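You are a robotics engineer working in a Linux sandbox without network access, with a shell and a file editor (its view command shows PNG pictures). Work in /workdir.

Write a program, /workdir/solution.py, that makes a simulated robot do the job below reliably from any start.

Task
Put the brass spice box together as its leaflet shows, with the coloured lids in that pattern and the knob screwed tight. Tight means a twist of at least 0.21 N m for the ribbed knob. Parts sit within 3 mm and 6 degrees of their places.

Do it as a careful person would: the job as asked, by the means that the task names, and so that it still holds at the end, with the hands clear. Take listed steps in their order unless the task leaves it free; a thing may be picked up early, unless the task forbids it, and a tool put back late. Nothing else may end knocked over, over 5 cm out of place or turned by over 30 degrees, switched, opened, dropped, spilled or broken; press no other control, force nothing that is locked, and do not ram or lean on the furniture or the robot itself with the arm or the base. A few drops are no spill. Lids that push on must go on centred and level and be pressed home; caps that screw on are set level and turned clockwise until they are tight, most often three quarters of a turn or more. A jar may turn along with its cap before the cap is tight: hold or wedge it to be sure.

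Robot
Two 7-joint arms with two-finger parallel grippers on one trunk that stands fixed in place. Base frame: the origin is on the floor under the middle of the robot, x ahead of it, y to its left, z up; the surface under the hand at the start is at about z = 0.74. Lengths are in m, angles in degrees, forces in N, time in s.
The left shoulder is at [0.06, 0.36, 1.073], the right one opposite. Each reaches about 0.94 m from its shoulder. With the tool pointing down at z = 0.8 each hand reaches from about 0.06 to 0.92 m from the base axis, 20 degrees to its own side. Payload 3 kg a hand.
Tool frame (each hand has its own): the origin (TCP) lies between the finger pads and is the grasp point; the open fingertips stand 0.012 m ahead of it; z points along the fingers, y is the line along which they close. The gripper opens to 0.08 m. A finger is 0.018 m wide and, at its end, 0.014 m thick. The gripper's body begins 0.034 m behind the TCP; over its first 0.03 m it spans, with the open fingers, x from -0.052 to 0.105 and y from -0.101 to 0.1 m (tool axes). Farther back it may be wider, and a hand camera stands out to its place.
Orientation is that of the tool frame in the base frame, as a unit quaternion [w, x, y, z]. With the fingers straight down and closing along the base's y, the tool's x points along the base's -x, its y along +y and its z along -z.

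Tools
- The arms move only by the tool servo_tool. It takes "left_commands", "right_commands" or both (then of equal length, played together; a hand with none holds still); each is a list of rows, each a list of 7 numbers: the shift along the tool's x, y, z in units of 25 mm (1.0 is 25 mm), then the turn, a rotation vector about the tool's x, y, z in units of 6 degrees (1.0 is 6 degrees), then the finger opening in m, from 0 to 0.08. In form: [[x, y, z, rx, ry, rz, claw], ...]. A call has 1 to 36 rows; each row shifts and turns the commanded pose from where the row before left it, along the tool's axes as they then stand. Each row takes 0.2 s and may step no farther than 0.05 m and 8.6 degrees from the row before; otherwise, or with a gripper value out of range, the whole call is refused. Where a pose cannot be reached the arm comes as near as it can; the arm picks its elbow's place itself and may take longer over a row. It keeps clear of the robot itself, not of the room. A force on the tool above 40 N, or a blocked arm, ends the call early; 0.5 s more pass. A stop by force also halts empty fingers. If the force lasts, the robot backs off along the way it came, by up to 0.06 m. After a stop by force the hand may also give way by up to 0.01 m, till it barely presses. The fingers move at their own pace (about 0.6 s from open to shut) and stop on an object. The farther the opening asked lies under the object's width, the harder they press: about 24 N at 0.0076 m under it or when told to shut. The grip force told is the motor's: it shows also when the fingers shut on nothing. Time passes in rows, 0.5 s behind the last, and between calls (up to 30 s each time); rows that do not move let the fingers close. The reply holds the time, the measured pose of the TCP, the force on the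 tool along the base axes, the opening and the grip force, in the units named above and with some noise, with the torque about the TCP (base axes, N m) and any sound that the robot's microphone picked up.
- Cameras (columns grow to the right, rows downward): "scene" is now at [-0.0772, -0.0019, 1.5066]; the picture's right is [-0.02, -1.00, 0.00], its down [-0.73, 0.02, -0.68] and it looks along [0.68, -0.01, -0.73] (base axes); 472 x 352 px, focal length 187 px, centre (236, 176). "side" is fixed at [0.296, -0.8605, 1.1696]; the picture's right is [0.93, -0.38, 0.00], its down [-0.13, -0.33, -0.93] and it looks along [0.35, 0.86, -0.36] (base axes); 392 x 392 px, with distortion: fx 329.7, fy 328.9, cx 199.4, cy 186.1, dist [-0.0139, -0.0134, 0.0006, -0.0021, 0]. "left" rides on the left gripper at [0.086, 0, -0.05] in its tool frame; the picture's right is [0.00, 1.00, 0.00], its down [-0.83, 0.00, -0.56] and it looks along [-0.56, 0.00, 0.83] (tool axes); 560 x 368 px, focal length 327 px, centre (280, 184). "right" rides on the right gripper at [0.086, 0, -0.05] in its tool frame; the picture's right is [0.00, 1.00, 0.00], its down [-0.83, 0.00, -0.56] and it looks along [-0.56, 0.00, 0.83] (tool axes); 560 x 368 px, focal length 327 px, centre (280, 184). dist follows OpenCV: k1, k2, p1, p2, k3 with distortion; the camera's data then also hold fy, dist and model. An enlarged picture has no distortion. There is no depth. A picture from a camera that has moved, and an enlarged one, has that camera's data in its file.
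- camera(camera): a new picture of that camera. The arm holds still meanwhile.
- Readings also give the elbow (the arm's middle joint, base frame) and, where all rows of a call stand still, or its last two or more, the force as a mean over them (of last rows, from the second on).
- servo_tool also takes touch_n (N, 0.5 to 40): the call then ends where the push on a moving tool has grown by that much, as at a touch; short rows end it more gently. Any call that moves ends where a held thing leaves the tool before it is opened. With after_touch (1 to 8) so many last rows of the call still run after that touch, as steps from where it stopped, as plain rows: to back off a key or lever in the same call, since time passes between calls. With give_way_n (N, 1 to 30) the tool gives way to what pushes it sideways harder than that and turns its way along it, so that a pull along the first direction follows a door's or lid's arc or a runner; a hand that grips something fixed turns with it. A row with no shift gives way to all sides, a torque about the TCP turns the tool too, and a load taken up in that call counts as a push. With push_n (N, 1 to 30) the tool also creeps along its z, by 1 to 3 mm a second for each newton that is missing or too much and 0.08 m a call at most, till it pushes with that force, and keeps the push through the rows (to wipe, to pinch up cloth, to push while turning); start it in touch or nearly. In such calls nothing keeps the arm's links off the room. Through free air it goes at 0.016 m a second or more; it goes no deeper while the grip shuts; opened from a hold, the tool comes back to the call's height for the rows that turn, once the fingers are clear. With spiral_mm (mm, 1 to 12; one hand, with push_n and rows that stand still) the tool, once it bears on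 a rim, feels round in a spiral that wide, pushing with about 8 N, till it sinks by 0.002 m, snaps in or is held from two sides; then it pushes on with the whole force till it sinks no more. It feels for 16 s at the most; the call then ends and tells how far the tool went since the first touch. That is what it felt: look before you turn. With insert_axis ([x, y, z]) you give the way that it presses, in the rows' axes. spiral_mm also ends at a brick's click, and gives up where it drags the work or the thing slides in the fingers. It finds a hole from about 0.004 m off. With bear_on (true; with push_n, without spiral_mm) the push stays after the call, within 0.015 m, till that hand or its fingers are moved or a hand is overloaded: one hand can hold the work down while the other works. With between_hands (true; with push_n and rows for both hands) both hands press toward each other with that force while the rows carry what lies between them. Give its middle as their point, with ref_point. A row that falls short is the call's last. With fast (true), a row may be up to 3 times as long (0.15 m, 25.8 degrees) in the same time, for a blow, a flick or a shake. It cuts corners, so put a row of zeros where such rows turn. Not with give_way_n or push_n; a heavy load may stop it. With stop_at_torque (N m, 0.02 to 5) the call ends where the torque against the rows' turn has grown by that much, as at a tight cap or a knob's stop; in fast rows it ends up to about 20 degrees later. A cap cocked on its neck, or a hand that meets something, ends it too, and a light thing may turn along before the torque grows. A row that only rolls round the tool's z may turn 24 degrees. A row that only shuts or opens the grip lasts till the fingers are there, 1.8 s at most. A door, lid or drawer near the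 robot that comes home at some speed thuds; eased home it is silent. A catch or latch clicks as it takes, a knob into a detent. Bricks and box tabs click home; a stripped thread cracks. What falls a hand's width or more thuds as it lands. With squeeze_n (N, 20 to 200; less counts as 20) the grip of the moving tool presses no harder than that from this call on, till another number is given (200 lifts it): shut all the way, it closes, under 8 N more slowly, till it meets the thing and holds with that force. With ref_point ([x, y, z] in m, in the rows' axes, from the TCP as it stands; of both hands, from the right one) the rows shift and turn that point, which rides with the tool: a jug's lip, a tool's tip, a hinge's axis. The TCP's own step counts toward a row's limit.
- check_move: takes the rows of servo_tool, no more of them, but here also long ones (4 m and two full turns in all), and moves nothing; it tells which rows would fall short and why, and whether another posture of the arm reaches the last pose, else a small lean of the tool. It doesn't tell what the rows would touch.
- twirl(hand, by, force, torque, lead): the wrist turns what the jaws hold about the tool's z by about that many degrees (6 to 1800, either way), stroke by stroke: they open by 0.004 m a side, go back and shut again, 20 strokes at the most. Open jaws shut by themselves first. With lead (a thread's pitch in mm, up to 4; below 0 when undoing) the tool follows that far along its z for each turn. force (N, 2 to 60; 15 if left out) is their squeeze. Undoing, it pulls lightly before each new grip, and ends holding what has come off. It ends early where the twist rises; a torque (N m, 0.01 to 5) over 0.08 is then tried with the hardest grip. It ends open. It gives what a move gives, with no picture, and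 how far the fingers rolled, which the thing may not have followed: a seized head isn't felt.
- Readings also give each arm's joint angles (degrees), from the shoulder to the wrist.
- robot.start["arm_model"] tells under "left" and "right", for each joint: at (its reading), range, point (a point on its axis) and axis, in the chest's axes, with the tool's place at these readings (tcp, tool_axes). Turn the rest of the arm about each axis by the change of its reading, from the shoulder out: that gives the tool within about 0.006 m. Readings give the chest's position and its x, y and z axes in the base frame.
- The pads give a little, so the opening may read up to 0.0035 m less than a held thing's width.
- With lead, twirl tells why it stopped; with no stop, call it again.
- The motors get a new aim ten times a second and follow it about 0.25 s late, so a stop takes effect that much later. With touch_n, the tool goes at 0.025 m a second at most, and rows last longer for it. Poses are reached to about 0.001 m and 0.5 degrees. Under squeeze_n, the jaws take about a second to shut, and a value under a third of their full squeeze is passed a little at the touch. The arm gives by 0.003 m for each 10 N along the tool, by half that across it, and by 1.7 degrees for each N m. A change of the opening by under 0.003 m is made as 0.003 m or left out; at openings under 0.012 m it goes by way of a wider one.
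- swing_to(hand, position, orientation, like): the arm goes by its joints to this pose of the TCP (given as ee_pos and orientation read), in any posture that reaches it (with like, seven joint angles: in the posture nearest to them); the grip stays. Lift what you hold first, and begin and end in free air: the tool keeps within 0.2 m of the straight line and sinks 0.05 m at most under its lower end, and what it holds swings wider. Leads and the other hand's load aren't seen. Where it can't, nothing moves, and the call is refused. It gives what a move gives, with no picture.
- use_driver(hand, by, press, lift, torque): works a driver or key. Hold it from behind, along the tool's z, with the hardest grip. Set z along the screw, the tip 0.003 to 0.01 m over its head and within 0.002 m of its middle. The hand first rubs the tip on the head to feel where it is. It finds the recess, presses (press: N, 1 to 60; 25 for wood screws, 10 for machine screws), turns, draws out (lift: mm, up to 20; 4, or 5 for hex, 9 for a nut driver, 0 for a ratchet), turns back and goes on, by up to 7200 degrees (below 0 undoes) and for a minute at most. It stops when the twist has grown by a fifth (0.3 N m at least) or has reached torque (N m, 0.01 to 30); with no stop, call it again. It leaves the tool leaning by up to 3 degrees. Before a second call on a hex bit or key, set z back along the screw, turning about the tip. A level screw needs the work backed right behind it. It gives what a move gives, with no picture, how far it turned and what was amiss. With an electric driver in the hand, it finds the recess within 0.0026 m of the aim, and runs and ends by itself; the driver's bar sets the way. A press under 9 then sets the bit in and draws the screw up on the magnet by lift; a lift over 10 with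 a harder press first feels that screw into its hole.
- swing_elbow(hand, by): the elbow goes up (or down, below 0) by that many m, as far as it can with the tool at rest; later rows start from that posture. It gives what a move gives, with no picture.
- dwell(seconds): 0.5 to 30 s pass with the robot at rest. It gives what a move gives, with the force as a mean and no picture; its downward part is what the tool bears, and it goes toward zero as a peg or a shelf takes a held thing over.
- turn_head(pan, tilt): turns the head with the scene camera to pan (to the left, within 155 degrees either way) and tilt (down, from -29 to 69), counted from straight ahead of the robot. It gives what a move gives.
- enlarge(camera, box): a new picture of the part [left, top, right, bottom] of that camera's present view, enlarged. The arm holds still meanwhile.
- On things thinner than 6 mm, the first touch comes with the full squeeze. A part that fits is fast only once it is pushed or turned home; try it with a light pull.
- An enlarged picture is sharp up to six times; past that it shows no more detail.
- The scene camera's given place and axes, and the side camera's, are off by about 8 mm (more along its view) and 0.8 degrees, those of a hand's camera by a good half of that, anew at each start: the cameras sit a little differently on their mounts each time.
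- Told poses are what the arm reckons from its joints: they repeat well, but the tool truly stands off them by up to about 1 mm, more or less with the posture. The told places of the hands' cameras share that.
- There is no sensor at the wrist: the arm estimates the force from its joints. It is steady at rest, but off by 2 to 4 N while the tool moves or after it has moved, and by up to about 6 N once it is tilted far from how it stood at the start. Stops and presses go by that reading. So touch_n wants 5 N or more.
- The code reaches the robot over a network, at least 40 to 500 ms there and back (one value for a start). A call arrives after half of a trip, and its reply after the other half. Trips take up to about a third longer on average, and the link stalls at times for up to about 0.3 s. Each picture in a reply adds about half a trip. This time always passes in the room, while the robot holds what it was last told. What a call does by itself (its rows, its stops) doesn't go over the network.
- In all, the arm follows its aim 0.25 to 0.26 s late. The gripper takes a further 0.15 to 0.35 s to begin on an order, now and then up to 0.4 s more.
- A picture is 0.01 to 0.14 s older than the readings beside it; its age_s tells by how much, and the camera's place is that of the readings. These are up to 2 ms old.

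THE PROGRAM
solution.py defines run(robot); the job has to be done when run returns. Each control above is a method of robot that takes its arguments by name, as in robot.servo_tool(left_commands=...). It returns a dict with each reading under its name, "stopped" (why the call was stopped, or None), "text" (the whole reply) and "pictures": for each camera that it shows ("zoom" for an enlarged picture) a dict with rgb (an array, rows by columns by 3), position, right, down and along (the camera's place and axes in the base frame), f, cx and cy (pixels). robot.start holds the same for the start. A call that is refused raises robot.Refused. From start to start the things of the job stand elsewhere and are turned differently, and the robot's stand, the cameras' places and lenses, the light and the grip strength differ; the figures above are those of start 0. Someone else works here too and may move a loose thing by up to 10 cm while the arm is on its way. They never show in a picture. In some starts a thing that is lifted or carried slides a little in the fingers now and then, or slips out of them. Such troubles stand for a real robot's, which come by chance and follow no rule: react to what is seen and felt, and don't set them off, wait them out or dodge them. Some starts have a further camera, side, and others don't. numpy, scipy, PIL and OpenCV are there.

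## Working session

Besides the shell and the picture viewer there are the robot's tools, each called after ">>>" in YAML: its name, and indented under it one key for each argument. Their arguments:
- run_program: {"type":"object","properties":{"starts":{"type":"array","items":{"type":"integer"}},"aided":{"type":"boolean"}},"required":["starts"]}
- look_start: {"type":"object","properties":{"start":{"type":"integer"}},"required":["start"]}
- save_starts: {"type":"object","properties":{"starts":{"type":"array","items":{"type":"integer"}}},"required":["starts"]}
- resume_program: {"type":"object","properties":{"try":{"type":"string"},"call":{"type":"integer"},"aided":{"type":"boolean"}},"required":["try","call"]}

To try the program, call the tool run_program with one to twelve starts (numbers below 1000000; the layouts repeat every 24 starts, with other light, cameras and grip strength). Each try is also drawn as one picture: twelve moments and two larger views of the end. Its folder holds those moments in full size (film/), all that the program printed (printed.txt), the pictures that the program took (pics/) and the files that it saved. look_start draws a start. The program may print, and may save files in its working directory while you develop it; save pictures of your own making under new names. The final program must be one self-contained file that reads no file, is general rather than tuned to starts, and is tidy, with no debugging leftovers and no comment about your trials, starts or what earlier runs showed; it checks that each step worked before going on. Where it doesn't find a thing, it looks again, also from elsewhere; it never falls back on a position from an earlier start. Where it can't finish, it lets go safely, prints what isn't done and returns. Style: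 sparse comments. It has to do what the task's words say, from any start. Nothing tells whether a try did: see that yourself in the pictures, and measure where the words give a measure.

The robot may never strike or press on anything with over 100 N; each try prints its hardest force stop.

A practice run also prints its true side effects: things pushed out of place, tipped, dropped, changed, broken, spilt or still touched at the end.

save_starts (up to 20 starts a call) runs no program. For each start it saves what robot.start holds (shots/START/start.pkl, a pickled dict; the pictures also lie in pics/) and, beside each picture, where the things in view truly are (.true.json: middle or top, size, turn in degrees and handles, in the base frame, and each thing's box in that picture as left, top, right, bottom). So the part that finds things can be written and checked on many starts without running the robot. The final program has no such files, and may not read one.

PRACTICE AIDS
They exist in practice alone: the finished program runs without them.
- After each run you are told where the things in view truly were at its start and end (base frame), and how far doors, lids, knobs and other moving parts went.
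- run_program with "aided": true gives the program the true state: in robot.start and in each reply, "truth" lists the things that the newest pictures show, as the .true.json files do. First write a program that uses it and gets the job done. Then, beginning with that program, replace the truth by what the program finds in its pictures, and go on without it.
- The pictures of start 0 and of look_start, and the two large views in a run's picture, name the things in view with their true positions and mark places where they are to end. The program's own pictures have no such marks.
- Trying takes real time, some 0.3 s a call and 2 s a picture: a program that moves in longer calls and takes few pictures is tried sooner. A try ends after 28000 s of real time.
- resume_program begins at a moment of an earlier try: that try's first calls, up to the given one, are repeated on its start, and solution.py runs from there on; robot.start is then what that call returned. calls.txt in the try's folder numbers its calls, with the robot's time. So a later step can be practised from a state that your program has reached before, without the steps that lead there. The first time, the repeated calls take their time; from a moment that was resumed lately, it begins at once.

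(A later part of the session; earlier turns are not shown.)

```bash
cd /workdir; cat dev/src/30_find.py dev/src/40_calibrate.py dev/src/45_clear.py dev/src/50_arm.py
```

```text
@dataclass(frozen=True)
class Board:
    """A leaflet on its stand: its foot runs from the right corner to the left one, and it leans back."""
    right: np.ndarray
    left: np.ndarray

    SLOPE, LENGTH, DEPTH = 60, 0.31, 0.195

    @property
    def width(self):
        return gap(self.left, self.right)

    @property
    def axes(self):
        """Rows: backward, leftward, upward."""
        x, y = (self.left - self.right) / self.width
        return np.array([[y, -x, 0], [x, y, 0], [0, 0, 1]])

    def face(self, leftward, upward):
        back, rise = unit(self.SLOPE)
        return np.r_[self.right, TABLE] + np.stack([upward * back, leftward, upward * rise], -1) @ self.axes

    def corners(self, margin):
        across = (-margin, self.width + margin)
        plate = np.r_[self.right, TABLE] + box_corners((-margin, self.DEPTH + margin), across, [0.0]) @ self.axes
        return np.vstack([plate, self.face(np.array(across), np.full(2, self.LENGTH))])

    def distance(self, points):
        back, left, up = np.moveaxis((points - np.r_[self.right, TABLE]) @ self.axes.T, -1, 0)
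        cos, sin = unit(self.SLOPE)
        front = np.maximum(up * cos - back * sin, up - self.LENGTH * sin)
        beside = np.abs(left - self.width / 2) - self.width / 2
        return np.where((front > 0) & (beside > 0), np.hypot(front, beside), np.maximum(front, beside))


def seen_mean(pictures, colour, points):
    """The mean strength of a colour at the points, over the pictures that show them."""
    total, count = 0, 0
    for picture in pictures:
        pixels = picture.project(points)
        clear = picture.sample(picture.clear, pixels) > 0.99
        total, count = total + clear * picture.sample(picture.colours[colour], pixels), count + clear
    return total / np.maximum(count, 1), count > 0


def find_boards(pictures):
    """Looks for long straight lines where paper meets the table."""
    xs, ys = np.arange(0.6, 1.0, 0.002), np.arange(-0.9, 0.7, 0.004)
    paper, seen = seen_mean(pictures, "white", box_corners(xs, ys, [TABLE]).reshape(len(xs), len(ys), 3))
    evidence = np.where(seen & np.roll(seen, 4, 0), np.roll(paper, -1, 0) - np.roll(paper, 3, 0) - 0.3, -0.02)
    boards, widest = [], 115
    while len(boards) < 3:
        best = (12, None, None)
        for slope in np.arange(-0.3, 0.3, 0.01):
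            rows = np.arange(-150, len(xs) + 150)[:, None] + np.round(slope * ys / 0.002).astype(int)
            inside = (rows >= 4) & (rows < len(xs) - 1)
            sums = np.cumsum(np.where(inside, evidence[rows * inside, np.arange(len(ys))], -1), 1)
            gains = sums - minimum_filter1d(sums, widest, origin=widest // 2, mode="nearest")
            line, last = np.unravel_index(gains.argmax(), gains.shape)
            if gains[line, last] > best[0]:
                first = last + 1 - sums[line, last::-1][:widest].argmin()
                best = (gains[line, last], rows[line, [first, last]], [first, last])
        if best[1] is None:
            break
        right, left = np.c_[xs[best[1]] - 0.002, ys[best[2]] + [-0.002, 0.002]]
        boards.append(Board(right, left))
        evidence[:, (ys > right[1] - 0.08) & (ys < left[1] + 0.08)] = -1
    return [board for board in boards if is_printed(pictures, board)]


def is_printed(pictures, board):
    spots = board.face(*np.meshgrid(np.arange(0, board.width, 0.004), np.arange(0.01, 0.2, 0.004)))
    inks = [seen_mean(pictures, colour, spots) for colour in ("orange", "red", "green", "blue")]
    return sum(ink.sum() / max(seen.sum(), 1) for ink, seen in inks) > 0.004


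def read_pattern(pictures, boards):
    """The lids' colours in the leaflet's view from above, anticlockwise from the right, or None."""
    pattern, best = None, 0.08
    dots = (0.020 * unit(np.arange(6) * 60) * [-1, 1])[:, None] + 0.005 * unit(np.arange(6) * 60)
    for board, picture in itertools.product(boards, pictures):
        middles = box_corners(np.arange(0.0, board.width, 0.002), np.arange(0.025, 0.07, 0.002), [0])[:, :2]
        spots = board.face(*np.moveaxis(middles[:, None, None] + dots, -1, 0))
        around = board.face(*np.moveaxis(middles[:, None] + 0.041 * unit(np.arange(12) * 30), -1, 0))
        red, blue = (picture.sample(c, picture.project(spots)).mean(-1) for c in picture.chroma())
        inks = np.array([red + 0.5 * blue, -red - 0.3 * blue, blue])
        order = np.argsort(-inks, axis=-1)
        ranked = np.take_along_axis(inks, order, -1)
        apart = (np.sort(np.hstack(order[..., :2]), axis=1) == np.arange(6)).all(1)
        paper = picture.sample(picture.colours["white"], picture.project(around)).mean(1)
        merit = (ranked[..., 1] - ranked[..., 2]).min(0) * apart * picture.shows(spots).all((1, 2)) * (paper > 0.6)
        if merit.max(initial=0) > best:
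            best = merit.max()
            pairs = order[:, merit.argmax(), :2]
            pattern = [LID_COLOURS[1 + np.argwhere(pairs == dot)[0, 0]] for dot in range(6)]
    return pattern


def marks_of(kind, colour):
    """Rings that tell a part: (colour, radius, height on the near side, height on the far side, weight)."""
    brass = "brass"
    return {
        "tin": [(brass, 0.087, 0.015, 0.025, 0.4), (brass, 0.06, 0.01, 0.01, 0.3), (brass, 0.03, 0.01, 0.01, 0.3),
                (brass, 0.106, 0.0, 0.031, -0.9)],
        "cover": [(brass, 0.091, 0.037, 0.037, 0.8), (brass, 0.006, 0.046, 0.046, 0.2), (brass, 0.106, 0.0, 0.039, -0.7),
                  (brass, 0.05, 0.039, 0.039, -0.5)],
        "cup": [(brass, 0.018, 0.004, 0.033, 0.7), (brass, 0.009, 0.017, 0.017, 0.3), (brass, 0.0255, 0.0, 0.034, -0.8)],
        "lid": [(colour, 0.0175, 0.009, 0.009, 0.45), (colour, 0.013, 0.010, 0.010, 0.2), (brass, 0.003, 0.017, 0.017, 0.35),
                (colour, 0.026, 0.004, 0.009, -0.7), (colour, 0.003, 0.017, 0.017, -0.2 * (colour != "white"))],
        "washer": [("orange", 0.0125, 0.006, 0.006, 0.6), ("orange", 0.008, 0.006, 0.006, 0.4),
                   ("orange", 0.021, 0.0, 0.006, -0.8), ("orange", 0.001, 0.006, 0.006, -0.2)],
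        "knob": [(brass, 0.0115, 0.017, 0.023, 0.6), (brass, 0.002, 0.027, 0.027, 0.4), (brass, 0.0195, 0.004, 0.026, -0.9),
                 ("navy", 0.028, 0.0, 0.0, -0.35)],
    }[kind]


def likeness(picture, kind, colour, feet):
    """How much the picture looks like the part at each of the feet, and how much of the part it would show."""
    toward = picture.eye[:2] - feet[:, :2]
    score, shown = np.zeros(len(feet)), np.ones(len(feet))
    for name, radius, near, far, weight in marks_of(kind, colour):
        circle = ring(radius, 0, 6 if radius < 0.005 else 16 if radius < 0.04 else 32)
        points = feet[:, None] + circle
        points[..., 2] += np.where(toward @ circle[:, :2].T > 0, near, far)
        pixels = picture.project(points)
        clear = picture.sample(picture.clear, pixels) > 0.99
        score += weight * (picture.sample(picture.colours[name], pixels) * clear).sum(1) / np.maximum(clear.sum(1), 1)
        shown = np.minimum(shown, clear.mean(1))
    return score, ramp(shown, 0.45, 0.9)


def candidates(pictures, kind, colour, low, high, z=TABLE):
    """The places within a rectangle that look most like the part, best first."""
    shape = SHAPES[kind]
    step = 0.006 if shape.radius > 0.05 else 0.003
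    feet = box_corners(np.arange(low[0], high[0], step), np.arange(low[1], high[1], step), [z])
    name, radius, near, _, _ = marks_of(kind, colour)[0]
    probes = feet[:, None] + ring(radius, near, 5)
    strength, seen = seen_mean(pictures, name, probes)
    feet = feet[strength.sum(1) > 0.35 * np.maximum(seen.sum(1), 1)]
    if not len(feet):
        return []
    scores, weights = np.moveaxis([likeness(picture, kind, colour, feet) for picture in pictures], 1, 0)
    merit = (scores * weights).sum(0) / np.maximum(weights.sum(0), 0.6)
    found = []
    while merit.max() > 0.3:
        best = merit.argmax()
        found.append(Part(kind, colour, pose(feet[best]), merit[best]))
        merit[np.linalg.norm(feet - feet[best], axis=1) < 1.5 * shape.radius] = 0
    return found


def find_clutter(pictures):
    """Posts that stand for whatever coloured things are left in the pictures."""
    xs, ys, zs = np.arange(0.25, 1.0, 0.012), np.arange(-0.66, 0.6, 0.012), TABLE + np.arange(0.004, 0.06, 0.01)
    columns = box_corners(xs, ys, zs).reshape(-1, len(zs), 3)
    heights = np.cumprod(seen_mean(pictures, "any", columns)[0] > 0.7, axis=1).sum(1)
    return [Part("post", "", pose(column[height - 1])) for column, height in zip(columns, heights) if height]


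MOUNT_UNITS = np.array([0.001] * 3 + [np.radians(0.1)] * 3)
MOUNT_PRIOR = np.array([0.3] * 3 + [0.6] * 3)


def softened(misses, slack):
    return np.sign(misses) * slack * np.sqrt(np.log1p((misses / slack) ** 2))


def adjust(pictures, tins, mount, rounds):
    """Fits the camera's mount and one pose of the tin to all pictures, beginning from one pose per picture."""
    def unpack(values):
        return values[:6] * MOUNT_UNITS, pose([*values[6:8] / 1000, TABLE], values[8])

    def misses(values):
        mount, p = unpack(values)
        edges = np.concatenate([m.weights * m.misses(p, mount) for m in matches])
        return np.r_[softened(edges, slack), MOUNT_PRIOR * values[:6]]

    guess = np.r_[mount / MOUNT_UNITS, np.mean([tin.xy for tin in tins], 0) * 1000, tins[0].pose[3]]
    for window, slack in rounds:
        matches = [m for m in (match_edges(picture, tin, (), window) for picture, tin in zip(pictures, tins)) if m]
        if len(matches) < 3:
            return mount, replace(tins[0], score=0.0)
        guess = least_squares(misses, guess, max_nfev=8).x
        mount, p = unpack(guess)
        tins = [tins[0].moved(p)] * len(pictures)
        for picture in pictures:
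            picture.set_mount(mount)
    return mount, replace(tins[0], score=np.mean([np.mean(m.weights * (np.abs(m.misses(p)) < 0.8)) for m in matches]))


def calibrate(pictures, tin):
    """Solves for a camera's mounting error from pictures of the tin taken from several sides."""
    trials = []
    for ahead in np.linspace(-0.018, 0.018, 7):
        mount = np.array([0, 0, ahead, 0, 0, 0])
        for picture in pictures:
            picture.set_mount(mount)
        start = turn_tin(pictures[1], tin)
        tins = [slide(picture, slide(picture, start, (), 0.018), (), 0.003) for picture in pictures]
        trials.append(adjust(pictures, tins, mount, ((3.0, 3.0), (3.0, 1.0), (2.0, 0.6))))
    mount, tin = max(trials, key=lambda trial: trial[1].score)
    for picture in pictures:
        picture.set_mount(mount)
    return adjust(pictures, [tin] * len(pictures), mount, ((3.0, 1.0), (2.0, 0.5), (1.5, 0.4), (1.5, 0.4)))


def shell(xs, ys, zs, spacing):
    """Points on the faces of a box."""
    points = box_corners(*(np.linspace(*span, int(abs(span[1] - span[0]) / spacing) + 2) for span in (xs, ys, zs)))
    return points[((points == points.min(0)) | (points == points.max(0))).any(1)]


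HAND_BODY = np.vstack([shell((-0.022, 0.022), (-0.102, 0.102), (-0.06, -0.034), 0.02),
                       shell((-0.032, 0.032), (-0.102, 0.102), (-0.10, -0.075), 0.035),
                       shell((-0.052, -0.03), (-0.018, 0.018), (-0.088, -0.042), 0.025),
                       shell((0.068, 0.106), (-0.018, 0.018), (-0.088, -0.045), 0.025),
                       *(ring(0.055, z, 12) for z in (-0.12, -0.16, -0.2, -0.25))])


def hand_points(opening):
    inner = opening / 2
    finger = np.vstack([shell((-0.009, 0.009), (inner, inner + 0.0136), (-0.007, FINGERTIP), 0.008),
                        shell((-0.0105, 0.0105), (inner + 0.01, inner + 0.026), (-0.034, -0.022), 0.015)])
    return np.vstack([finger, finger * [1, -1, 1], HAND_BODY])


def disc(radius, height):
    return np.vstack([ring(r, height, int(r / 0.002) + 1) for r in np.linspace(0, radius, int(radius / 0.012) + 2)])


def hull_of(part, margin):
    top = max([inner.pose[2] + inner.shape.height for inner in part.contents] + [part.shape.height])
    rim = min(top, 0.062 if part.contents else GLASS_TOP)
    radius = part.shape.radius + margin
    return part.pose[:3] + np.vstack([ring(radius, 0), ring(radius, rim + margin), ring(0.016, top + margin)])


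def tubes_of(part):
    """A part as upright tubes: (x, y, inner radius, outer radius, top)."""
    x, y, z = part.pose[:3]
    tubes = {"tin": [(0.089, 0.097, 0.031), (-1, 0.097, SEAT_TOP)],
             "lid": [(-1, 0.0215, 0.010), (-1, 0.0065, 0.020)],
             "cover": [(-1, 0.0975, GLASS_TOP), (-1, 0.011, BOSS_TOP), (-1, 0.004, 0.067)]}
    return [(x, y, inner, outer, z + top) for inner, outer, top in
            tubes.get(part.kind, [(-1, part.shape.radius, part.shape.height)])]


def clearance(points, poses, parts, boards):
    """For each pose of the tool, the least distance (up to 0.03 m) from its points to the parts and leaflets."""
    least = np.full(len(poses), 0.03)
    tubes = np.array([tube for part in parts for tube in tubes_of(part)]).reshape(-1, 5)
    for index, p in enumerate(poses):
        world = p[:3] + points @ tool_axes(p).T
        low = world[world[:, 2] < tubes[:, 4].max(initial=0) + 0.03]
        x, y, inner, outer, top = tubes[np.hypot(*(tubes[:, :2] - p[:2]).T) < tubes[:, 3] + 0.25].T[..., None]
        radius = np.hypot(low[:, 0] - x, low[:, 1] - y)
        beside, above = np.maximum(inner - radius, radius - outer), low[:, 2] - top
        away = np.where((beside > 0) & (above > 0), np.hypot(beside, above), np.maximum(beside, above))
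        off_table = (p[2] + HAND_BODY @ tool_axes(p)[2]).min() - TABLE
        least[index] = min(away.min(initial=0.03), off_table, *(board.distance(world).min() for board in boards))
    return least


class Mishap(Exception):
    """Something did not go as planned."""


def path_through(poses, step, turn=8.4):
    path = [poses[0]]
    for goal in poses[1:]:
        change = goal - path[-1]
        count = int(max(np.linalg.norm(change[:3]) / step, (abs(change[3]) + np.hypot(*change[4:])) / turn)) + 1
        path += list(path[-1] + change * np.arange(1, count + 1)[:, None] / count)
    return path


def frame_of(p):
    return np.vstack([np.c_[turn_of(p), p[:3]], [0, 0, 0, 1]])


def pose_of(frame, near_yaw):
    return pose_from(frame[:3, 3], frame[:3, :3], near_yaw)


class Grip:
    """How a part sits between the fingers."""

    def __init__(self, part, tool):
        self.part = part
        self.frame = np.linalg.inv(frame_of(tool)) @ frame_of(pose(part.pose[:3], tool[3], part.pose[4:]))
        self.seeming = self.frame

    def part_at(self, tool):
        return self.part.moved(pose_of(frame_of(tool) @ self.frame, tool[3]))

    def tool_for(self, foot, yaw):
        return pose_of(frame_of(pose(foot, yaw)) @ np.linalg.inv(self.frame), yaw)

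    def points(self):
        """The part's underside in the tool's axes."""
        return (self.frame[:3, 3] + disc(self.part.shape.radius, 0) @ self.frame[:3, :3].T) @ DOWN

    def remember(self, picture):
        """Notes how the part looks in this grip, so that only changes count later."""
        self.seeming = np.linalg.inv(frame_of(picture.tool)) @ frame_of(fit_held(picture, self.part_at(picture.tool)).pose)

    def follow(self, picture):
        """Takes up a slide or a swing in the fingers that is larger than the noise of the fit."""
        tool = frame_of(picture.tool)
        expected = pose_of(tool @ self.seeming, picture.tool[3])
        seen = fit_held(picture, self.part.moved(expected))
        change = seen.pose - expected
        if seen.score > 0.4 and (np.hypot(*change[:2]) > 0.002 or np.hypot(*change[4:]) > 5 or abs(change[2]) > 0.002):
            if np.hypot(*change[:2]) < 0.002 and np.hypot(*change[4:]) < 5:
                change *= [0, 0, 1, 0, 0, 0]
            seeming = np.linalg.inv(tool) @ frame_of(expected + change)
            self.frame, self.seeming = seeming @ np.linalg.inv(self.seeming) @ self.frame, seeming


class Arm:
    FLANGE, WRIST_OFFSET, STRETCH = 0.207, 0.088, 0.7194
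    ROLL_RANGE = (-194, 104)

    def __init__(self, robot, side, readings):
        self.robot, self.side, self.readings = robot, side, readings
        self.sign = 1 if side == "left" else -1
        self.shoulder = np.array([0.06, 0.36 * self.sign, 1.073])
        self.parking = pose((0.4, 0.45 * self.sign, 1.05))
        self.claw = min(self.read("opening"), 0.08)
        self.mount, self.tint = np.zeros(6), None
        self.calibrated = False
        self.grip = None

    def read(self, name):
        return self.readings[f"{self.side}_{name}"]

    def call(self, name, **arguments):
        try:
            reply = getattr(self.robot, name)(**arguments)
        except self.robot.Refused as refusal:
            self.readings.update(self.robot.dwell(seconds=0.5))
            raise Mishap(f"the robot refused a call: {refusal}") from refusal
        self.readings.update(reply)
        return reply

    @property
    def pose(self):
        w, x, y, z = self.read("orientation")
        position = np.array(self.read("ee_pos"))
        near_yaw = self.bearing(position) + self.sign * self.read("joint angles")[6]
        return pose_from(position, Rotation.from_quat([x, y, z, w]).as_matrix() @ DOWN, near_yaw)

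    def points(self):
        hand = hand_points(self.read("opening"))
        return np.vstack([hand, self.grip.points()]) if self.grip else hand

    def bearing(self, p):
        return heading(p[:2] - self.shoulder[:2])

    def slack(self, p):
        """How much farther the arm could stretch from this pose."""
        along = tool_axes(p)[:, 2]
        line = p[:3] - self.FLANGE * along - self.shoulder
        ahead = line @ along
        return self.STRETCH - np.hypot(ahead, np.linalg.norm(line - ahead * along) - self.WRIST_OFFSET)

    def roll(self, p):
        """About where the last joint stands at this pose."""
        outward = (p[:3] - self.shoulder) @ turn_of(p)
        plain = p[3] - self.bearing(p)
        return self.sign * (plain + wrap(-heading(outward) - plain))

    def yaws(self, p, spacing):
        low, high = sorted(self.bearing(p) + self.sign * np.array(self.ROLL_RANGE))
        return np.arange(low - 30, high + 30, spacing)

    def reaches(self, p, slack=0.01):
        return self.slack(p) > slack and self.ROLL_RANGE[0] < self.roll(p) < self.ROLL_RANGE[1]

    def rows(self, path):
        rows = []
        for start, end in zip(path, path[1:]):
            axes = tool_axes(start)
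            turn = Rotation.from_matrix(axes.T @ tool_axes(end)).as_rotvec(degrees=True)
            rows.append(np.r_[(end - start)[:3] @ axes / 0.025, turn / 6, self.claw].tolist())
        return rows

    def can_pass(self, poses):
        rows = self.rows(path_through([self.pose, *poses], 0.12, 25))
        return len(rows) <= 36 and "fall short" not in self.call("check_move", **{f"{self.side}_commands": rows})["text"]

    def play(self, rows, **options):
        """Returns why the arm stopped, if it did."""
        stopped = None
        while rows and not stopped:
            stopped = self.call("servo_tool", **{f"{self.side}_commands": rows[:36]}, **options)["stopped"]
            rows = rows[36:]
        if self.grip and ("left the tool" in (stopped or "") or self.read("opening") < 0.6 * self.grip.part.shape.grip_width):
            part, self.grip = self.grip.part, None
            raise Mishap(f"the {part} slipped out of the fingers")
        return stopped

    def move(self, *poses, step=0.04, **options):
        return self.play(self.rows(path_through([self.pose, *poses, poses[-1]], step)), **options)

    def go(self, *poses, step=0.04):
        stopped = self.move(*poses, step=step)
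        if stopped or self.miss(poses[-1]) > 0.012:
            raise Mishap(f"the {self.side} arm fell short: {stopped}")

    def miss(self, goal):
        """The distance to a pose, with a degree counted as a millimetre."""
        return np.linalg.norm((goal - self.pose) / POSE_UNITS) / 1000

    def settle(self, goal, within=0.0005):
        for _ in range(3):
            if self.miss(goal) > within:
                self.go(goal, step=0.015)

    def feel(self, goal, force=7):
        """Moves slowly to the goal or to a touch, and returns how far it stays off."""
        for touch in (force, force + 3):
            if not self.move(goal, step=0.004, touch_n=touch) or np.linalg.norm((goal - self.pose)[:3]) < 0.003:
                break
        return np.linalg.norm((goal - self.pose)[:3])

    def still(self, count, **options):
        return self.play([[0.0] * 6 + [self.claw]] * count, **options)

    def press_down(self, force, count, **options):
        self.still(count, push_n=force, insert_axis=(-tool_axes(self.pose)[2]).tolist(), **options)

    def twist(self, angle, step, lead=0.0, **options):
        """Rolls the hand, clockwise as seen from above, after a small step ahead."""
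        count = int(abs(angle) / step) + 1
        rows = [[0, 0, lead / 0.025, 0, 0, 0]] + [[0, 0, 0, 0, 0, angle / count / 6]] * count + [[0] * 6]
        return self.play([[*map(float, row), self.claw] for row in rows], **options)

    def set_claw(self, opening, **options):
        if opening != self.claw:
            self.claw, self.grip = opening, None
            self.still(2, **options)

    def close_on(self, part, **options):
        self.set_claw(0.0, **options)
        if abs(self.read("opening") + 0.0015 - part.shape.grip_width) > 0.0035:
            raise Mishap(f"the fingers did not close on the {part}")

    def look(self):
        shot = self.call("camera", camera=self.side)["pictures"][self.side]
        picture = Picture(shot, self.pose, self.read("opening"), self.mount, self.tint)
        self.tint = picture.tint
        return picture
```

```bash
cd /workdir; cat dev/src/60_bench.py dev/src/65_plan.py dev/src/70_job.py
```

```text
WORKSPACE = ((0.22, -0.62), (1.02, 0.62))
FOOT_HEIGHTS = {"cup": TIN_FLOOR, "lid": 0.032, "cover": TIN_SHOULDER, "washer": TIN_SHOULDER + BOSS_TOP,
                "knob": TIN_SHOULDER + BOSS_TOP + 0.006}


def steps_for(pattern):
    """The parts in the leaflet's order, each at its place in the tin's frame."""
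    order = [("cup", "brass", seat) for seat in SEATS]
    order += [("lid", colour, seat) for colour, seat in zip(["white", *pattern], SEATS)]
    order += [("cover", "brass", SEATS[0]), ("washer", "orange", SEATS[0]), ("knob", "brass", SEATS[0])]
    return [Part(kind, colour, pose([*seat, FOOT_HEIGHTS[kind]])) for kind, colour, seat in order]


def alike(part, other):
    return (part.kind, part.colour) == (other.kind, other.colour)


class Bench:
    """What is known of the things on the table."""

    def __init__(self):
        self.tin, self.steps = None, None
        self.boards, self.loose, self.clutter, self.mistaken = [], [], [], []

    @property
    def todo(self):
        return [step for step in self.steps if step not in self.tin.contents]

    def things(self, but=None):
        if self.tin is None:
            return []
        fitted = [self.tin.holding(step) for step in self.tin.contents if step is not but]
        return [part for part in (self.tin, *fitted, *self.loose, *self.clutter) if part is not but]

    def room(self, points, poses, but=None):
        return clearance(points, poses, self.things(but), self.boards)

    def read_leaflet(self, pictures):
        self.boards = find_boards(pictures)
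        pattern = read_pattern(pictures, self.boards)
        if pattern is None:
            raise Mishap("the leaflet cannot be read")
        self.steps = steps_for(pattern)

    def find_tin(self, pictures):
        found = candidates(pictures, "tin", "brass", *WORKSPACE)
        if not found:
            raise Mishap("the tin is not in view")
        self.tin = found[0]

    def take_stock(self, pictures):
        """Finds the parts that still lie on the table."""
        def blank(corners):
            for picture in pictures:
                picture.blank(corners)

        for corners in [board.corners(0.002) for board in self.boards] + [hull_of(self.tin, 0.002)]:
            blank(corners)
        wanted = Counter((step.kind, step.colour) for step in self.todo)
        self.loose = []
        for group in ([key for key in wanted if key[0] == "cover"], [key for key in wanted if key[0] != "cover"]):
            found = [part for key in group for part in candidates(pictures, *key, *WORKSPACE)]
            for part in found:
                part.score -= 0.25 * sum(alike(part, other) and gap(part.xy, other.xy) < 0.012 for other in self.mistaken)
            for part in sorted(found, key=lambda part: -part.score):
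                taken = any(gap(part.xy, other.xy) < 0.7 * (part.shape.radius + other.shape.radius) for other in self.loose)
                if wanted[part.kind, part.colour] and part.score > 0.5 and not taken:
                    wanted[part.kind, part.colour] -= 1
                    self.loose.append(part)
            for part in self.loose:
                blank(hull_of(part, 0.004))
        self.clutter = find_clutter(pictures)


HOVER, LIFT, STROKE = 0.06, 0.046, 180
TILTS = (0, 8, 16, 24, -8, -16, -24, -32, -40, -46, -52, -55, -58, -61)


def wide_opening(part):
    return part.shape.grip_width + 0.015


def release_opening(part):
    return part.shape.grip_width + (0.004 if part.kind == "cup" else 0.009)


def grasp_pose(part, yaw, tilt=0, aside=0.0):
    """The fingers close along a level line; a tilted hand takes the part with the low corner of its pads."""
    p = pose((0, 0, 0), yaw, tilt * unit(yaw))
    axes = tool_axes(p)
    contact = axes @ [aside + 0.006 * np.clip(-4 * axes[2, 0], -1, 1), 0, FINGERTIP]
    drop = 0.009 * abs(axes[2, 0]) - FINGERTIP * axes[2, 2]
    return shifted(p, part.pose[:3] + [-contact[0], -contact[1], part.shape.grip_height + drop])


def ranked(poses, rooms, ample, cost):
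    """The poses that touch nothing, those with more room and less cost first."""
    merits = [min(room, ample) * 1000 - cost(p) for p, room in zip(poses, rooms)]
    return [poses[index] for index in np.argsort(merits)[::-1] if rooms[index] > 0.001]


@dataclass
class Plan:
    arm: Arm
    part: Part
    grasps: list
    receivers: tuple = ()


class Planner:
    def __init__(self, bench, arms):
        self.bench, self.arms = bench, arms

    def grasps(self, arm, part, tilts=(0,), aside=0.0, things=None):
        """A tilted hand reaches farther, and the arm's model errs on the safe side for it."""
        poses = [grasp_pose(part, yaw, tilt, aside) for tilt in tilts for yaw in arm.yaws(part.pose, 7.5 - abs(tilt) / 12)]
        poses = [p for p in poses if arm.reaches(p, 0.01 - 0.0003 * np.hypot(*p[4:]))]
        things = self.bench.things(part) if things is None else things
        hand = hand_points(wide_opening(part))
        rooms = np.min([clearance(hand, [backed(p, back) for p in poses], things, self.bench.boards)
                        for back in (0, 0.025, HOVER)], 0)
        return ranked(poses, rooms, 0.01, lambda p: 0.12 * np.hypot(*p[4:]) + 0.01 * abs(arm.roll(p) + 30)
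                      + 300 * max(0.012 - arm.slack(p), 0))

    def fittings(self, arm, step, grip):
        """Poses of the tool that set a held part in its place."""
        foot = self.bench.tin.holding(step).pose[:3]
        poses = [grip.tool_for(foot, yaw) for yaw in arm.yaws(foot, 5)]
        poses = [p for p in poses if arm.reaches(p) and (step.kind != "knob" or arm.reaches(turned(p, -STROKE)))]
        rooms = self.bench.room(hand_points(release_opening(step)), poses)
        return ranked(poses, rooms, 0.005, lambda p: 0.004 * abs(arm.roll(turned(p, -STROKE / 2 * (step.kind == "knob"))) + 45))

    def best_aside(self, arm, step):
        """How far off the middle of the pads to hold a part, so that the fingers fit beside its place; or None."""
        best, most = None, 0.0
        for aside in (0.0, 0.004, -0.004) if step.kind == "cup" else (0.0,):
            poses = self.fittings(arm, step, Grip(step, grasp_pose(step, 0, 0, aside)))[:1]
            room = min(self.bench.room(hand_points(release_opening(step)), poses).max(initial=0), 0.004)
            if room > most + 0.0005:
                best, most = aside, room
        return best

    def plans(self, step):
        """Ways to go on: fit a part directly, or else bring one nearer, or else clear what is in its way."""
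        parts = [part for part in self.bench.loose if alike(part, step)]
        asides = {arm: aside for arm in self.arms if (aside := self.best_aside(arm, step)) is not None}
        if not parts or not asides:
            raise Mishap(f"no {step} is in reach of its place" if parts else f"no {step} is to be seen")
        pairs = sorted(itertools.product(self.arms, parts), key=lambda pair: gap(pair[0].shoulder, pair[1].xy))
        for arm, part in pairs:
            if arm in asides:
                yield Plan(arm, part, self.grasps(arm, part, aside=asides[arm]))
        for arm, part in pairs:
            yield Plan(arm, part, self.grasps(arm, part, TILTS), tuple(asides))
        for arm, part in pairs:
            fixed = [thing for thing in self.bench.things(part) if thing not in self.bench.loose]
            for grasp in self.grasps(arm, part, TILTS, things=fixed)[:1]:
                hand = hand_points(wide_opening(part))
                for other in self.bench.loose:
                    if other is not part and clearance(hand, [grasp, backed(grasp, 0.025)], [other], ()).min() < 0.004:
                        yield Plan(arm, other, self.grasps(arm, other, TILTS), tuple(self.arms))

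    def free_spots(self, arm, grip, tool, receivers):
        """Poses of the tool that set a held part down, well apart from other things and near enough for a receiver."""
        start = grip.part_at(tool).xy
        feet = box_corners(np.arange(0.36, 0.72, 0.02), np.arange(-0.4, 0.41, 0.02), [TABLE])
        footprint, hand = disc(grip.part.shape.radius + 0.025, 0), hand_points(wide_opening(grip.part))
        for foot in sorted(feet, key=lambda foot: gap(foot, start)):
            if gap(foot, grip.part.xy) > 0.07 and any(gap(foot, other.shoulder) < 0.75 for other in receivers):
                poses = [p for turn in (0, -20, 20, -40, 40) if arm.reaches(p := grip.tool_for(foot, tool[3] + turn))]
                if poses and self.bench.room(footprint, [pose(foot + [0, 0, 0.004])], grip.part) > 0.002:
                    if self.bench.room(hand, [poses[0], backed(poses[0], 0.03)], grip.part).min() > 0.008:
                        yield poses[0]

    def routes(self, arm, goal):
        """Clear ways from the hand's pose to the goal, the low and direct ones first."""
        start, points = arm.pose, arm.points()
        needed = min(0.01, *(self.bench.room(points, [start, goal]) - 0.002))
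        for pull, rise in sorted(itertools.product((0, 0.08, 0.18), (0, 0.015, 0.03, 0.05, 0.08, 0.14)), key=sum):
            level = min(start[2], goal[2]) + rise
            ends = [raised(p, max(level - p[2], 0)) for p in (start, goal)]
            inner = [shifted(p, -unit(arm.bearing(p)) * np.clip(gap(p, arm.shoulder) - 0.55, 0, pull)) for p in ends]
            via = [start, ends[0], *inner, ends[1], goal]
            via = [p for before, p in zip(via, via[1:]) if not np.allclose(before, p)] or [goal]
            if self.bench.room(points, path_through([start, *via], 0.012, 6)).min() > needed:
                yield via


SURVEY_VIEWS = (((0.64, 0.2, 1.1), -5), ((0.45, 0.2, 1.08), -25), ((0.62, 0.45, 1.1), -5))
SURVEY_SHIFTS = ((0, 0), (-0.05, -0.09), (0.01, 0.07), (-0.09, 0.03))
THREAD_PITCH, THREAD_LENGTH = 0.00125, 0.009
TIGHT_TWIST, STOP_TWIST = 0.21, 0.42
MISHAP_LIMIT = 25


class Job:
    def __init__(self, robot):
        readings = dict(robot.start)
        self.arms = [Arm(robot, side, readings) for side in ("right", "left")]
        self.bench = Bench()
        self.planner = Planner(self.bench, self.arms)
        self.surveys = 0
        self.tight = False

    def other(self, arm):
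        return self.arms[arm is self.arms[0]]

    def travel(self, arm, goals, before=lambda goal: (goal,)):
        """Heads for the first goal in reach. Of the poses that lead up to it, the hand stops at the first."""
        for goal in itertools.islice(goals, 8):
            first, *rest = before(goal)
            for via in itertools.islice(self.planner.routes(arm, first), 4):
                if arm.can_pass([*via, *rest]):
                    arm.go(*via)
                    return goal
        return None

    def visit(self, arm, goals, before=lambda goal: (goal,)):
        goal = self.travel(arm, goals, before)
        if goal is None:
            raise Mishap(f"the {arm.side} hand finds no clear way")
        return goal

    def park(self, arm):
        if arm.miss(arm.parking) > 0.02:
            self.visit(arm, [arm.parking])

    def survey(self):
        shift = SURVEY_SHIFTS[self.surveys % len(SURVEY_SHIFTS)]
        self.surveys += 1
        views = {}
        for arm in self.arms:
            self.park(self.other(arm))
            arm.set_claw(0.0)
            views[arm] = []
            for (x, y, z), lean in SURVEY_VIEWS:
                self.visit(arm, [pose((x + shift[0], arm.sign * (y + shift[1]), z), 0, (lean, 0))])
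                views[arm].append(arm.look())
        pictures = [picture for arm in self.arms for picture in views[arm]]
        if not all(arm.calibrated for arm in self.arms):
            self.bench.read_leaflet(pictures)
            self.bench.find_tin(pictures)
            for arm in reversed(self.arms):
                self.calibrate(arm, views[arm])
            self.bench.read_leaflet(pictures)
        self.bench.take_stock(pictures)

    def calibrate(self, arm, survey):
        """Looks at the tin from four sides, to learn its pose and how the hand's camera is mounted."""
        self.park(self.other(arm))
        tin, pictures = self.bench.tin, []
        for turn, z, back, side in ((90, 0.92, 0.04, -0.07), (0, 0.86, 0, 0), (-90, 0.92, 0.04, 0.07), (-180, 0.86, 0, 0)):
            yaw = arm.bearing(tin.pose) + arm.sign * turn
            reach = tin.xy - back * unit(yaw) + side * arm.sign * unit(yaw + 90) - arm.shoulder[:2]
            x, y = arm.shoulder[:2] + reach * min(1, 0.68 / np.linalg.norm(reach))
            self.visit(arm, [pose((min(x, 0.64), y, z), yaw + arm.sign * ease) for ease in (0, -0.15 * turn)])
            pictures.append(arm.look())
        mount, tin = calibrate([*pictures, survey[1]], tin)
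        if tin.score < 0.45:
            raise Mishap("the views of the tin do not agree")
        arm.mount, arm.calibrated = mount, True
        self.bench.tin = tin.moved(pose(tin.pose[:3], -90 + wrap(tin.pose[3] + 90, 60)))
        for picture in survey:
            picture.set_mount(mount)

    def recognise(self, picture, part, span):
        seen = locate(picture, part, self.bench.things(part), span)
        if seen.score < 0.4 or likeness(picture, part.kind, part.colour, seen.pose[None, :3])[0] < 0.45:
            self.bench.mistaken.append(part)
            raise Mishap(f"the {part} is not where it was seen")
        return seen

    def pick(self, plan):
        arm, part = plan.arm, plan.part
        self.park(self.other(arm))
        arm.set_claw(wide_opening(part))
        grasp = self.travel(arm, plan.grasps, lambda p: (backed(p, HOVER), p, raised(p, LIFT)))
        if grasp is None:
            return False
        near = part.shape.height - part.shape.grip_height + 0.008
        for span in (0.01, 0.003):
            seen = self.recognise(arm.look(), part, span)
            grasp = shifted(grasp, seen.xy - part.xy)
            part.pose = seen.pose
            arm.settle(backed(grasp, near))
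        if arm.feel(grasp) > 0.003:
            raise Mishap(f"the fingers met something beside the {part}")
        arm.close_on(part)
        picture = arm.look()
        self.bench.loose.remove(part)
        arm.grip = Grip(locate(picture, part, (), 0.002), picture.tool)
        arm.grip.remember(picture)
        arm.go(raised(arm.pose, LIFT), step=0.02)
        return True

    def set_down(self, arm, receivers):
        grip = arm.grip
        spots = self.planner.free_spots(arm, grip, arm.pose, receivers)
        tool = self.visit(arm, spots, lambda p: (raised(p, LIFT), p, backed(p, HOVER)))
        foot = grip.part_at(tool).pose[:3]
        grip.follow(arm.look())
        tool = grip.tool_for(foot, tool[3])
        arm.go(raised(tool, 0.012), step=0.02)
        arm.feel(raised(tool, -0.002))
        arm.set_claw(wide_opening(grip.part))
        self.bench.loose.append(grip.part.moved(pose(foot)))
        arm.go(backed(tool, HOVER), step=0.02)

    def aim(self, picture, step, held):
        """Where the held part's foot has to go, measured on what it is to rest on."""
        bench = self.bench
        tin = locate(picture, bench.tin, [*bench.loose, held], 0.005, XY_YAW)
        if tin.score < 0.3:
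            raise Mishap("the tin is not where it was seen")
        bench.tin = tin
        place = tin.holding(step)
        if step.kind in ("cup", "cover"):
            return place.pose[:3]
        kind = "cup" if step.kind == "lid" else "cover"
        below = next(inner for inner in tin.contents if inner.kind == kind and gap(inner.xy, step.xy) < 0.01)
        others = [*bench.things(below), held]
        seen = locate(picture, tin.holding(below), others, 0.003)
        if kind == "cover":
            seen = refine(picture, replace(seen, kind="stud"), others)
        if seen.score < 0.3:
            raise Mishap(f"the {below} is not where it was put")
        return np.r_[seen.xy, place.pose[2] + THREAD_LENGTH * (step.kind == "knob")]

    def insert(self, arm, step):
        """Lowers the held part into its place, and returns the tool's pose there."""
        grip = arm.grip
        tool = self.visit(arm, self.planner.fittings(arm, step, grip), lambda p: (raised(p, LIFT), p))
        for attempt in range(4):
            picture = arm.look()
            grip.follow(picture)
            tool = grip.tool_for(self.aim(picture, step, grip.part_at(picture.tool)), tool[3])
            arm.settle(raised(tool, 0.021))
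            arm.feel(raised(tool, -0.003))
            if attempt and arm.pose[2] > tool[2] + 0.002:
                arm.press_down(6, 3, spiral_mm=3)
            if arm.pose[2] < tool[2] + 0.002:
                return tool
            arm.go(raised(tool, LIFT), step=0.02)
        raise Mishap(f"the {step} does not go into its place")

    def fit(self, arm, step):
        self.insert(arm, step)
        place = self.bench.tin.holding(step)
        if step.kind == "knob":
            start = arm.pose
            for _ in range(3):
                self.stroke(arm, step, start, 23)
            place.pose[2] += THREAD_LENGTH - 2 * THREAD_PITCH
        arm.set_claw(wide_opening(step) if step.kind == "knob" else release_opening(step))
        arm.go(raised(arm.pose, HOVER), step=0.02)
        self.check_place(arm.look(), place, 0.0025)
        self.bench.tin.contents += (step,)

    def check_place(self, picture, place, tolerance, but=None):
        """A part that sits too high or askew shows as shifted."""
        seen = locate(picture, place, self.bench.things(but), 0.005)
        if seen.score < 0.3 or gap(seen.xy, place.xy) > tolerance:
            raise Mishap(f"the {place} does not sit in its place")

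    def hold_cover(self, arm):
        """Lays the shut fingers on the cover's rim from the arm's own side, and keeps pressing."""
        def pressing(angle):
            tip = [*(self.bench.tin.xy + 0.086 * unit(angle)), TABLE + TIN_SHOULDER + GLASS_TOP + 0.009]
            return backed(pose(tip, angle, -78 * unit(angle)), FINGERTIP)

        arm.set_claw(0.0)
        poses = [pressing(arm.sign * angle) for angle in (90, 110, 70, 130)]
        poses = ranked(poses, self.bench.room(HAND_BODY, poses), 0.01, lambda p: 0.01 * abs(abs(p[3]) - 90))
        press = self.visit(arm, poses, lambda p: (raised(backed(p, 0.08), 0.04), raised(p, 0.012)))
        arm.go(raised(press, 0.012), step=0.02)
        if not 0.008 < arm.feel(raised(press, -0.015), 8) < 0.022:
            raise Mishap("the hand did not find the cover's rim")
        arm.press_down(12, 8, bear_on=True)

    def stroke(self, arm, knob, start, pace):
        """Turns the knob by half a turn, and tells whether it bore a firm twist."""
        arm.close_on(knob, squeeze_n=30)
        stopped = arm.twist(STROKE, pace, THREAD_PITCH * STROKE / 360, stop_at_torque=STOP_TWIST)
        loaded = arm.read("wrist_torque")[2]
        arm.set_claw(wide_opening(knob))
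        released = abs(loaded - arm.read("wrist_torque")[2])
        arm.twist(arm.pose[3] - start[3], 23)
        arm.settle(start)
        return "torque" in (stopped or "") or released > TIGHT_TWIST

    def tighten(self):
        bench, knob = self.bench, self.bench.steps[-1]
        arm = min(self.arms, key=lambda arm: arm.miss(bench.tin.pose) if arm.slack(bench.tin.holding(knob).pose) > 0.02 else 9)
        self.park(self.other(arm))
        arm.set_claw(wide_opening(knob))
        grip = Grip(knob, raised(grasp_pose(knob, 0), 0.002))
        start = self.visit(arm, self.planner.fittings(arm, knob, grip), lambda p: (raised(p, HOVER), p))
        self.hold_cover(self.other(arm))
        start = grip.tool_for([*self.axis_in(arm.look()), bench.tin.holding(knob).pose[2]], start[3])
        arm.settle(raised(start, 0.025))
        if arm.feel(start) > 0.003:
            raise Mishap("the fingers met something beside the knob")
        firm = 0
        for stroke in range(22):
            firm += self.stroke(arm, knob, start, 23 if stroke < 7 else 9)
            if firm == 3:
                break
        else:
            raise Mishap("the knob does not get tight")
        arm.go(raised(start, HOVER), step=0.02)
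        picture = arm.look()
        self.check_place(picture, knob.moved(pose([*self.axis_in(picture), bench.tin.holding(knob).pose[2]])), 0.002, knob)
        self.tight = True

    def axis_in(self, picture):
        self.bench.tin = locate(picture, self.bench.tin, (), 0.005, XY_YAW)
        cover = next(step for step in self.bench.steps if step.kind == "cover")
        return refine(picture, self.bench.tin.holding(cover), self.bench.things(cover)).xy

    def advance(self):
        step = self.bench.todo[0]
        for plan in self.planner.plans(step):
            if plan.grasps and self.pick(plan):
                return self.set_down(plan.arm, plan.receivers) if plan.receivers else self.fit(plan.arm, step)
        raise Mishap(f"no {step} can be taken")

    def withdraw(self):
        """Puts down what is held and takes both hands up and away."""
        for arm in self.arms:
            if arm.miss(arm.parking) < 0.02:
                continue
            if arm.grip:
                arm.move(raised(arm.pose, 0.02), step=0.02)
                self.set_down(arm, self.arms)
            elif arm.claw == 0 and arm.read("opening") > 0.002:
                arm.set_claw(min(arm.read("opening") + 0.008, 0.08))
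            if arm.pose[2] < TABLE + 0.2:
                arm.move(raised(arm.pose, 0.04), step=0.02)
            self.park(arm)

    def work(self):
        for _ in range(MISHAP_LIMIT):
            try:
                self.withdraw()
                self.survey()
                while self.bench.todo:
                    self.advance()
                self.tighten()
                break
            except Mishap as mishap:
                print(f"Looking again, as {mishap}.")
        self.withdraw()


def run(robot):
    Job(robot).work()
```

```bash
cd /workdir; cat dev/log.py dev/rep.py dev/ed.py dev/rp.py; ls runs; df -h /workdir | tail -1
```

```text
# ---------------- development logging ----------------
import pickle, time, traceback, builtins
_f=open('log.txt','w'); _rec=[]; _S={'n':0,'truth':{},'clock':0,'mis':0}
def L(*a): _f.write(f"[{_S['n']} {_S['clock']:.0f}s] "+' '.join(map(str,a))+'\n'); _f.flush()
def print(*a):
    L('PRINT',*a)
    builtins.print(str(a[0])[18:70],end=' ')
def r4(p): return '('+' '.join(f'{v:.4f}' for v in p[:3])+' '+' '.join(f'{v:.1f}' for v in p[3:])+')'
def tr(part):
    key={'cup':'spice cup','lid':part.colour+' cup lid','stud':'cover'}.get(part.kind,part.kind)
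    c=[t for t in _S['truth'] if key in t['name'] and (part.kind!='cup' or 'lid' not in t['name'])]
    if not c: return ''
    t=min(c,key=lambda t:gap(t['centre'],part.xy)); e=(part.xy-t['centre'][:2])*1000
    return f"T[err {e[0]:.1f} {e[1]:.1f} dz {(part.pose[2]-t['foot_top_z'][0])*1000:.1f} tilt {t['tilt']}]"
_call=Arm.call
def call(self,name,**kw):
    _S['n']+=1; r=_call(self,name,**kw); _S['clock']=r.get('clock',_S['clock'])
    if name=='camera':
        _S['truth']=r.get('truth') or []
        sh={k:v for k,v in r['pictures'][self.side].items() if k!='rgb'}
        _rec.append(dict(n=_S['n'],side=self.side,shot=sh,tool=self.pose,opening=self.read('opening'),mount=self.mount,tint=self.tint,truth=_S['truth'],fits=[])); _S['pic']=_rec[-1]
    elif name=='check_move':
        if 'fall short' in r['text']: L('  check:',r['text'][:200])
    else:
        o={k:v for k,v in kw.items() if 'commands' not in k and k!='insert_axis'}
        if r['stopped'] or o or _S.get('v'): L('   ',self.side[0],o,r4(self.pose),'F',self.read('wrist_force'),'tz',self.read('wrist_torque')[2],'op',self.read('opening'),'|',str(r['stopped'])[:90])
    return r
Arm.call=call
def _plain(p): return (p.kind,p.colour,p.pose.copy(),[_plain(c) for c in p.contents])
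_locate=locate
def locate(picture,part,others,span,free=XY):
    if part.kind=='rim': return _locate(picture,part,others,span,free)
    s=_locate(picture,part,others,span,free); _S['pic']['fits'].append((_plain(part),[_plain(o) for o in others if o.kind!='post'],span,free,_plain(s),s.score))
    lk=f"like {likeness(picture,s.kind,s.colour,s.pose[None,:3])[0][0]:.2f}" if s.kind!='stud' else ''
    L('  locate',s,r4(s.pose),'moved',np.round((s.xy-part.xy)*1000,1),f'score {s.score:.2f}',lk,tr(s)); return s
_fit_held=fit_held
def fit_held(picture,part):
    s=_fit_held(picture,part); _S['pic']['fits'].append((_plain(part),[],0,'held',_plain(s),s.score))
    L('  held',s,'d',np.round((s.pose-part.pose)[:3]@tool_axes(picture.tool)*1000,1),np.round((s.pose-part.pose)[4:],1),f'score {s.score:.2f}',tr(s)); return s
def wrap_(cls,name,before=None,after=None):
    f=getattr(cls,name)
    def g(self,*a,**k):
        if before: L(before(self,*a))
        r=f(self,*a,**k)
        if after: L(after(self,r,*a))
        return r
    setattr(cls,name,g)
wrap_(Job,'pick',lambda s,p:f"PICK {p.arm.side} {p.part} {r4(p.part.pose)} n{len(p.grasps)} {r4(p.grasps[0])} room {s.bench.room(hand_points(wide_opening(p.part)),p.grasps[:1],p.part)[0]*1000:.0f} {'stage' if p.receivers else ''}")
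wrap_(Job,'set_down',lambda s,a,r:'SETDOWN')
wrap_(Job,'insert',None,lambda s,r,a,st:f"IN {st} {r4(r)} off {np.round((a.pose-r)[:3]*1000,1)} room {s.bench.room(hand_points(release_opening(st)),[r])[0]*1000:.1f}")
wrap_(Job,'calibrate',None,lambda s,r,a,v:f"CAL {a.side} {np.round(a.mount[:3]*1000,1)} {np.round(np.degrees(a.mount[3:]),2)} {r4(s.bench.tin.pose)} {s.bench.tin.score:.2f} {tr(s.bench.tin)}")
wrap_(Job,'survey',None,lambda s,r:f"SURVEY posts {len(s.bench.clutter)} boards {[(b.right.round(2).tolist(),b.left.round(2).tolist()) for b in s.bench.boards]} "+'; '.join(f"{p} {p.xy.round(3)} {p.score:.2f}" for p in s.bench.loose)+f" MISSING {Counter(map(str,s.bench.todo))-Counter(map(str,s.bench.loose))}")
_screw=Job.stroke
def screw(self,*a):
    _S['v']=1
    try: return _screw(self,*a)
    finally: _S['v']=0
Job.stroke=screw
MISHAP_LIMIT=14
def run(robot):
    job=Job(robot); t0=time.process_time()
    try: job.work()
    except Exception: L(traceback.format_exc())
    L('END todo',[str(s) for s in job.bench.todo] if job.bench.steps and job.bench.tin else None,'tight',job.tight,'cpu',round(time.process_time()-t0))
    pickle.dump(_rec,open('rec.pkl','wb'))
import sys,re,glob
tag=sys.argv[1]
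for d in sorted(glob.glob(f'/workdir/runs/{tag}_start*'),key=lambda d:int(d.split('start')[-1])):
    try: ls=open(d+'/log.txt').read().split('\n')
    except: print(d,'no log'); continue
    ev=[]; o=[]
    for a,b in zip(ls,ls[1:]):
        if 'stop_at_torque' in a and ' tz ' in b:
            g=lambda l:(float(re.search(r'tz (\S+)',l)[1]),float(re.search(r'\(\S+ \S+ \S+ (\S+)',l)[1]))
            (t1,y1),(t2,y2)=g(a),g(b); o.append(f"{(t1-t2)*100:.0f}"+('' if a.endswith('None') else '!'))
    pr=[l.split(' ')[0][1:]+':'+l.split('as ',1)[-1][:48].replace('the ','') for l in ls if 'PRINT' in l]
    end=[l for l in ls if 'END' in l]
    print(d.split('start')[-1],end[0][:90] if end else 'NOEND','TB' if any('Traceback' in l for l in ls) else '','| tw',len(o),' '.join(o[-6:]),'|','; '.join(pr))
def sub(f,a,b):
    s=open(f).read(); assert s.count(a)==1,(f,a,s.count(a)); open(f,'w').write(s.replace(a,b))
def between(f,a,b,new):
    s=open(f).read(); i=s.index(a); j=s.index(b,i); open(f,'w').write(s[:i]+new+s[j:])
H,PI,FI,FD,CA,CL,A,B,P,J=['/workdir/dev/src/'+n+'.py' for n in '00_head 10_picture 20_fit 30_find 40_calibrate 45_clear 50_arm 60_bench 65_plan 70_job'.split()]
from util import *
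import time,sys
exec(''.join(open(f).read() for f in sorted(glob.glob('/workdir/dev/src/*.py'))))
def recs(d): 
    R=pickle.load(open(f'/workdir/runs/{d}/rec.pkl','rb'))
    F=sorted([f for f in glob.glob(f'/workdir/runs/{d}/pics/*.png') if '/000_' not in f],key=lambda f:int(f.split('/')[-1].split('_')[0]))
    for r,f in zip(R,F[-len(R):]): r['d']=d; r['f']=f
    return R
def rec(d,n): return next(r for r in recs(d) if r['n']==n)
def img(r): return cv2.imread(r['f'])[:,:,::-1]
def PIC(r,mount=None,tint=None): return Picture(dict(r['shot'],rgb=img(r)),r['tool'],r['opening'],r['mount'] if mount is None else mount,tint or r['tint'])
def part(t): return Part(t[0],t[1],t[2].copy(),0,tuple(part(c) for c in t[3]))
def draw(p,parts,k=1.0,others=()):
    im=cv2.resize(np.clip(p.rgb,0,255).astype(np.uint8),None,fx=k,fy=k,interpolation=cv2.INTER_CUBIC)
    for q in parts:
        pts,_=visible_outline(p,q,others)
        for u,v in p.project(placed(pts,q.pose))*k: cv2.circle(im,(int(u),int(v)),1,(0,255,255),-1)
    return im[::-1,::-1]
def show(r,k=1.0): return draw(PIC(r),[part(f[4]) for f in r['fits']],k)
def runs(*tags): return [d.split('/')[-1] for t in tags for d in sorted(glob.glob(f'/workdir/runs/{t}_start*'),key=lambda d:int(d.split('start')[-1]))]
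003_start0
004_start0
005_start0
005_start1
005_start2
005_start3
005_start4
005_start5
006_start0
007_start10
007_start11
007_start14
007_start16
007_start19
007_start20
007_start21
007_start4
007_start6
007_start7
007_start9
008_start0
008_start1
008_start12
008_start13
008_start21
008_start3
009_start0
010_start0
011_start0
012_start0
013_start0
014_start0
015_start0
016_start0
016_start10
016_start15
016_start16
016_start17
016_start2
016_start22
016_start4
016_start5
016_start6
016_start8
016_start9
017_start0
018_start1
018_start3
019_start0
019_start10
019_start16
019_start2
019_start21
019_start5
019_start6
019_start9
/dev/vda        252G  3.0G   79G   4% /
```

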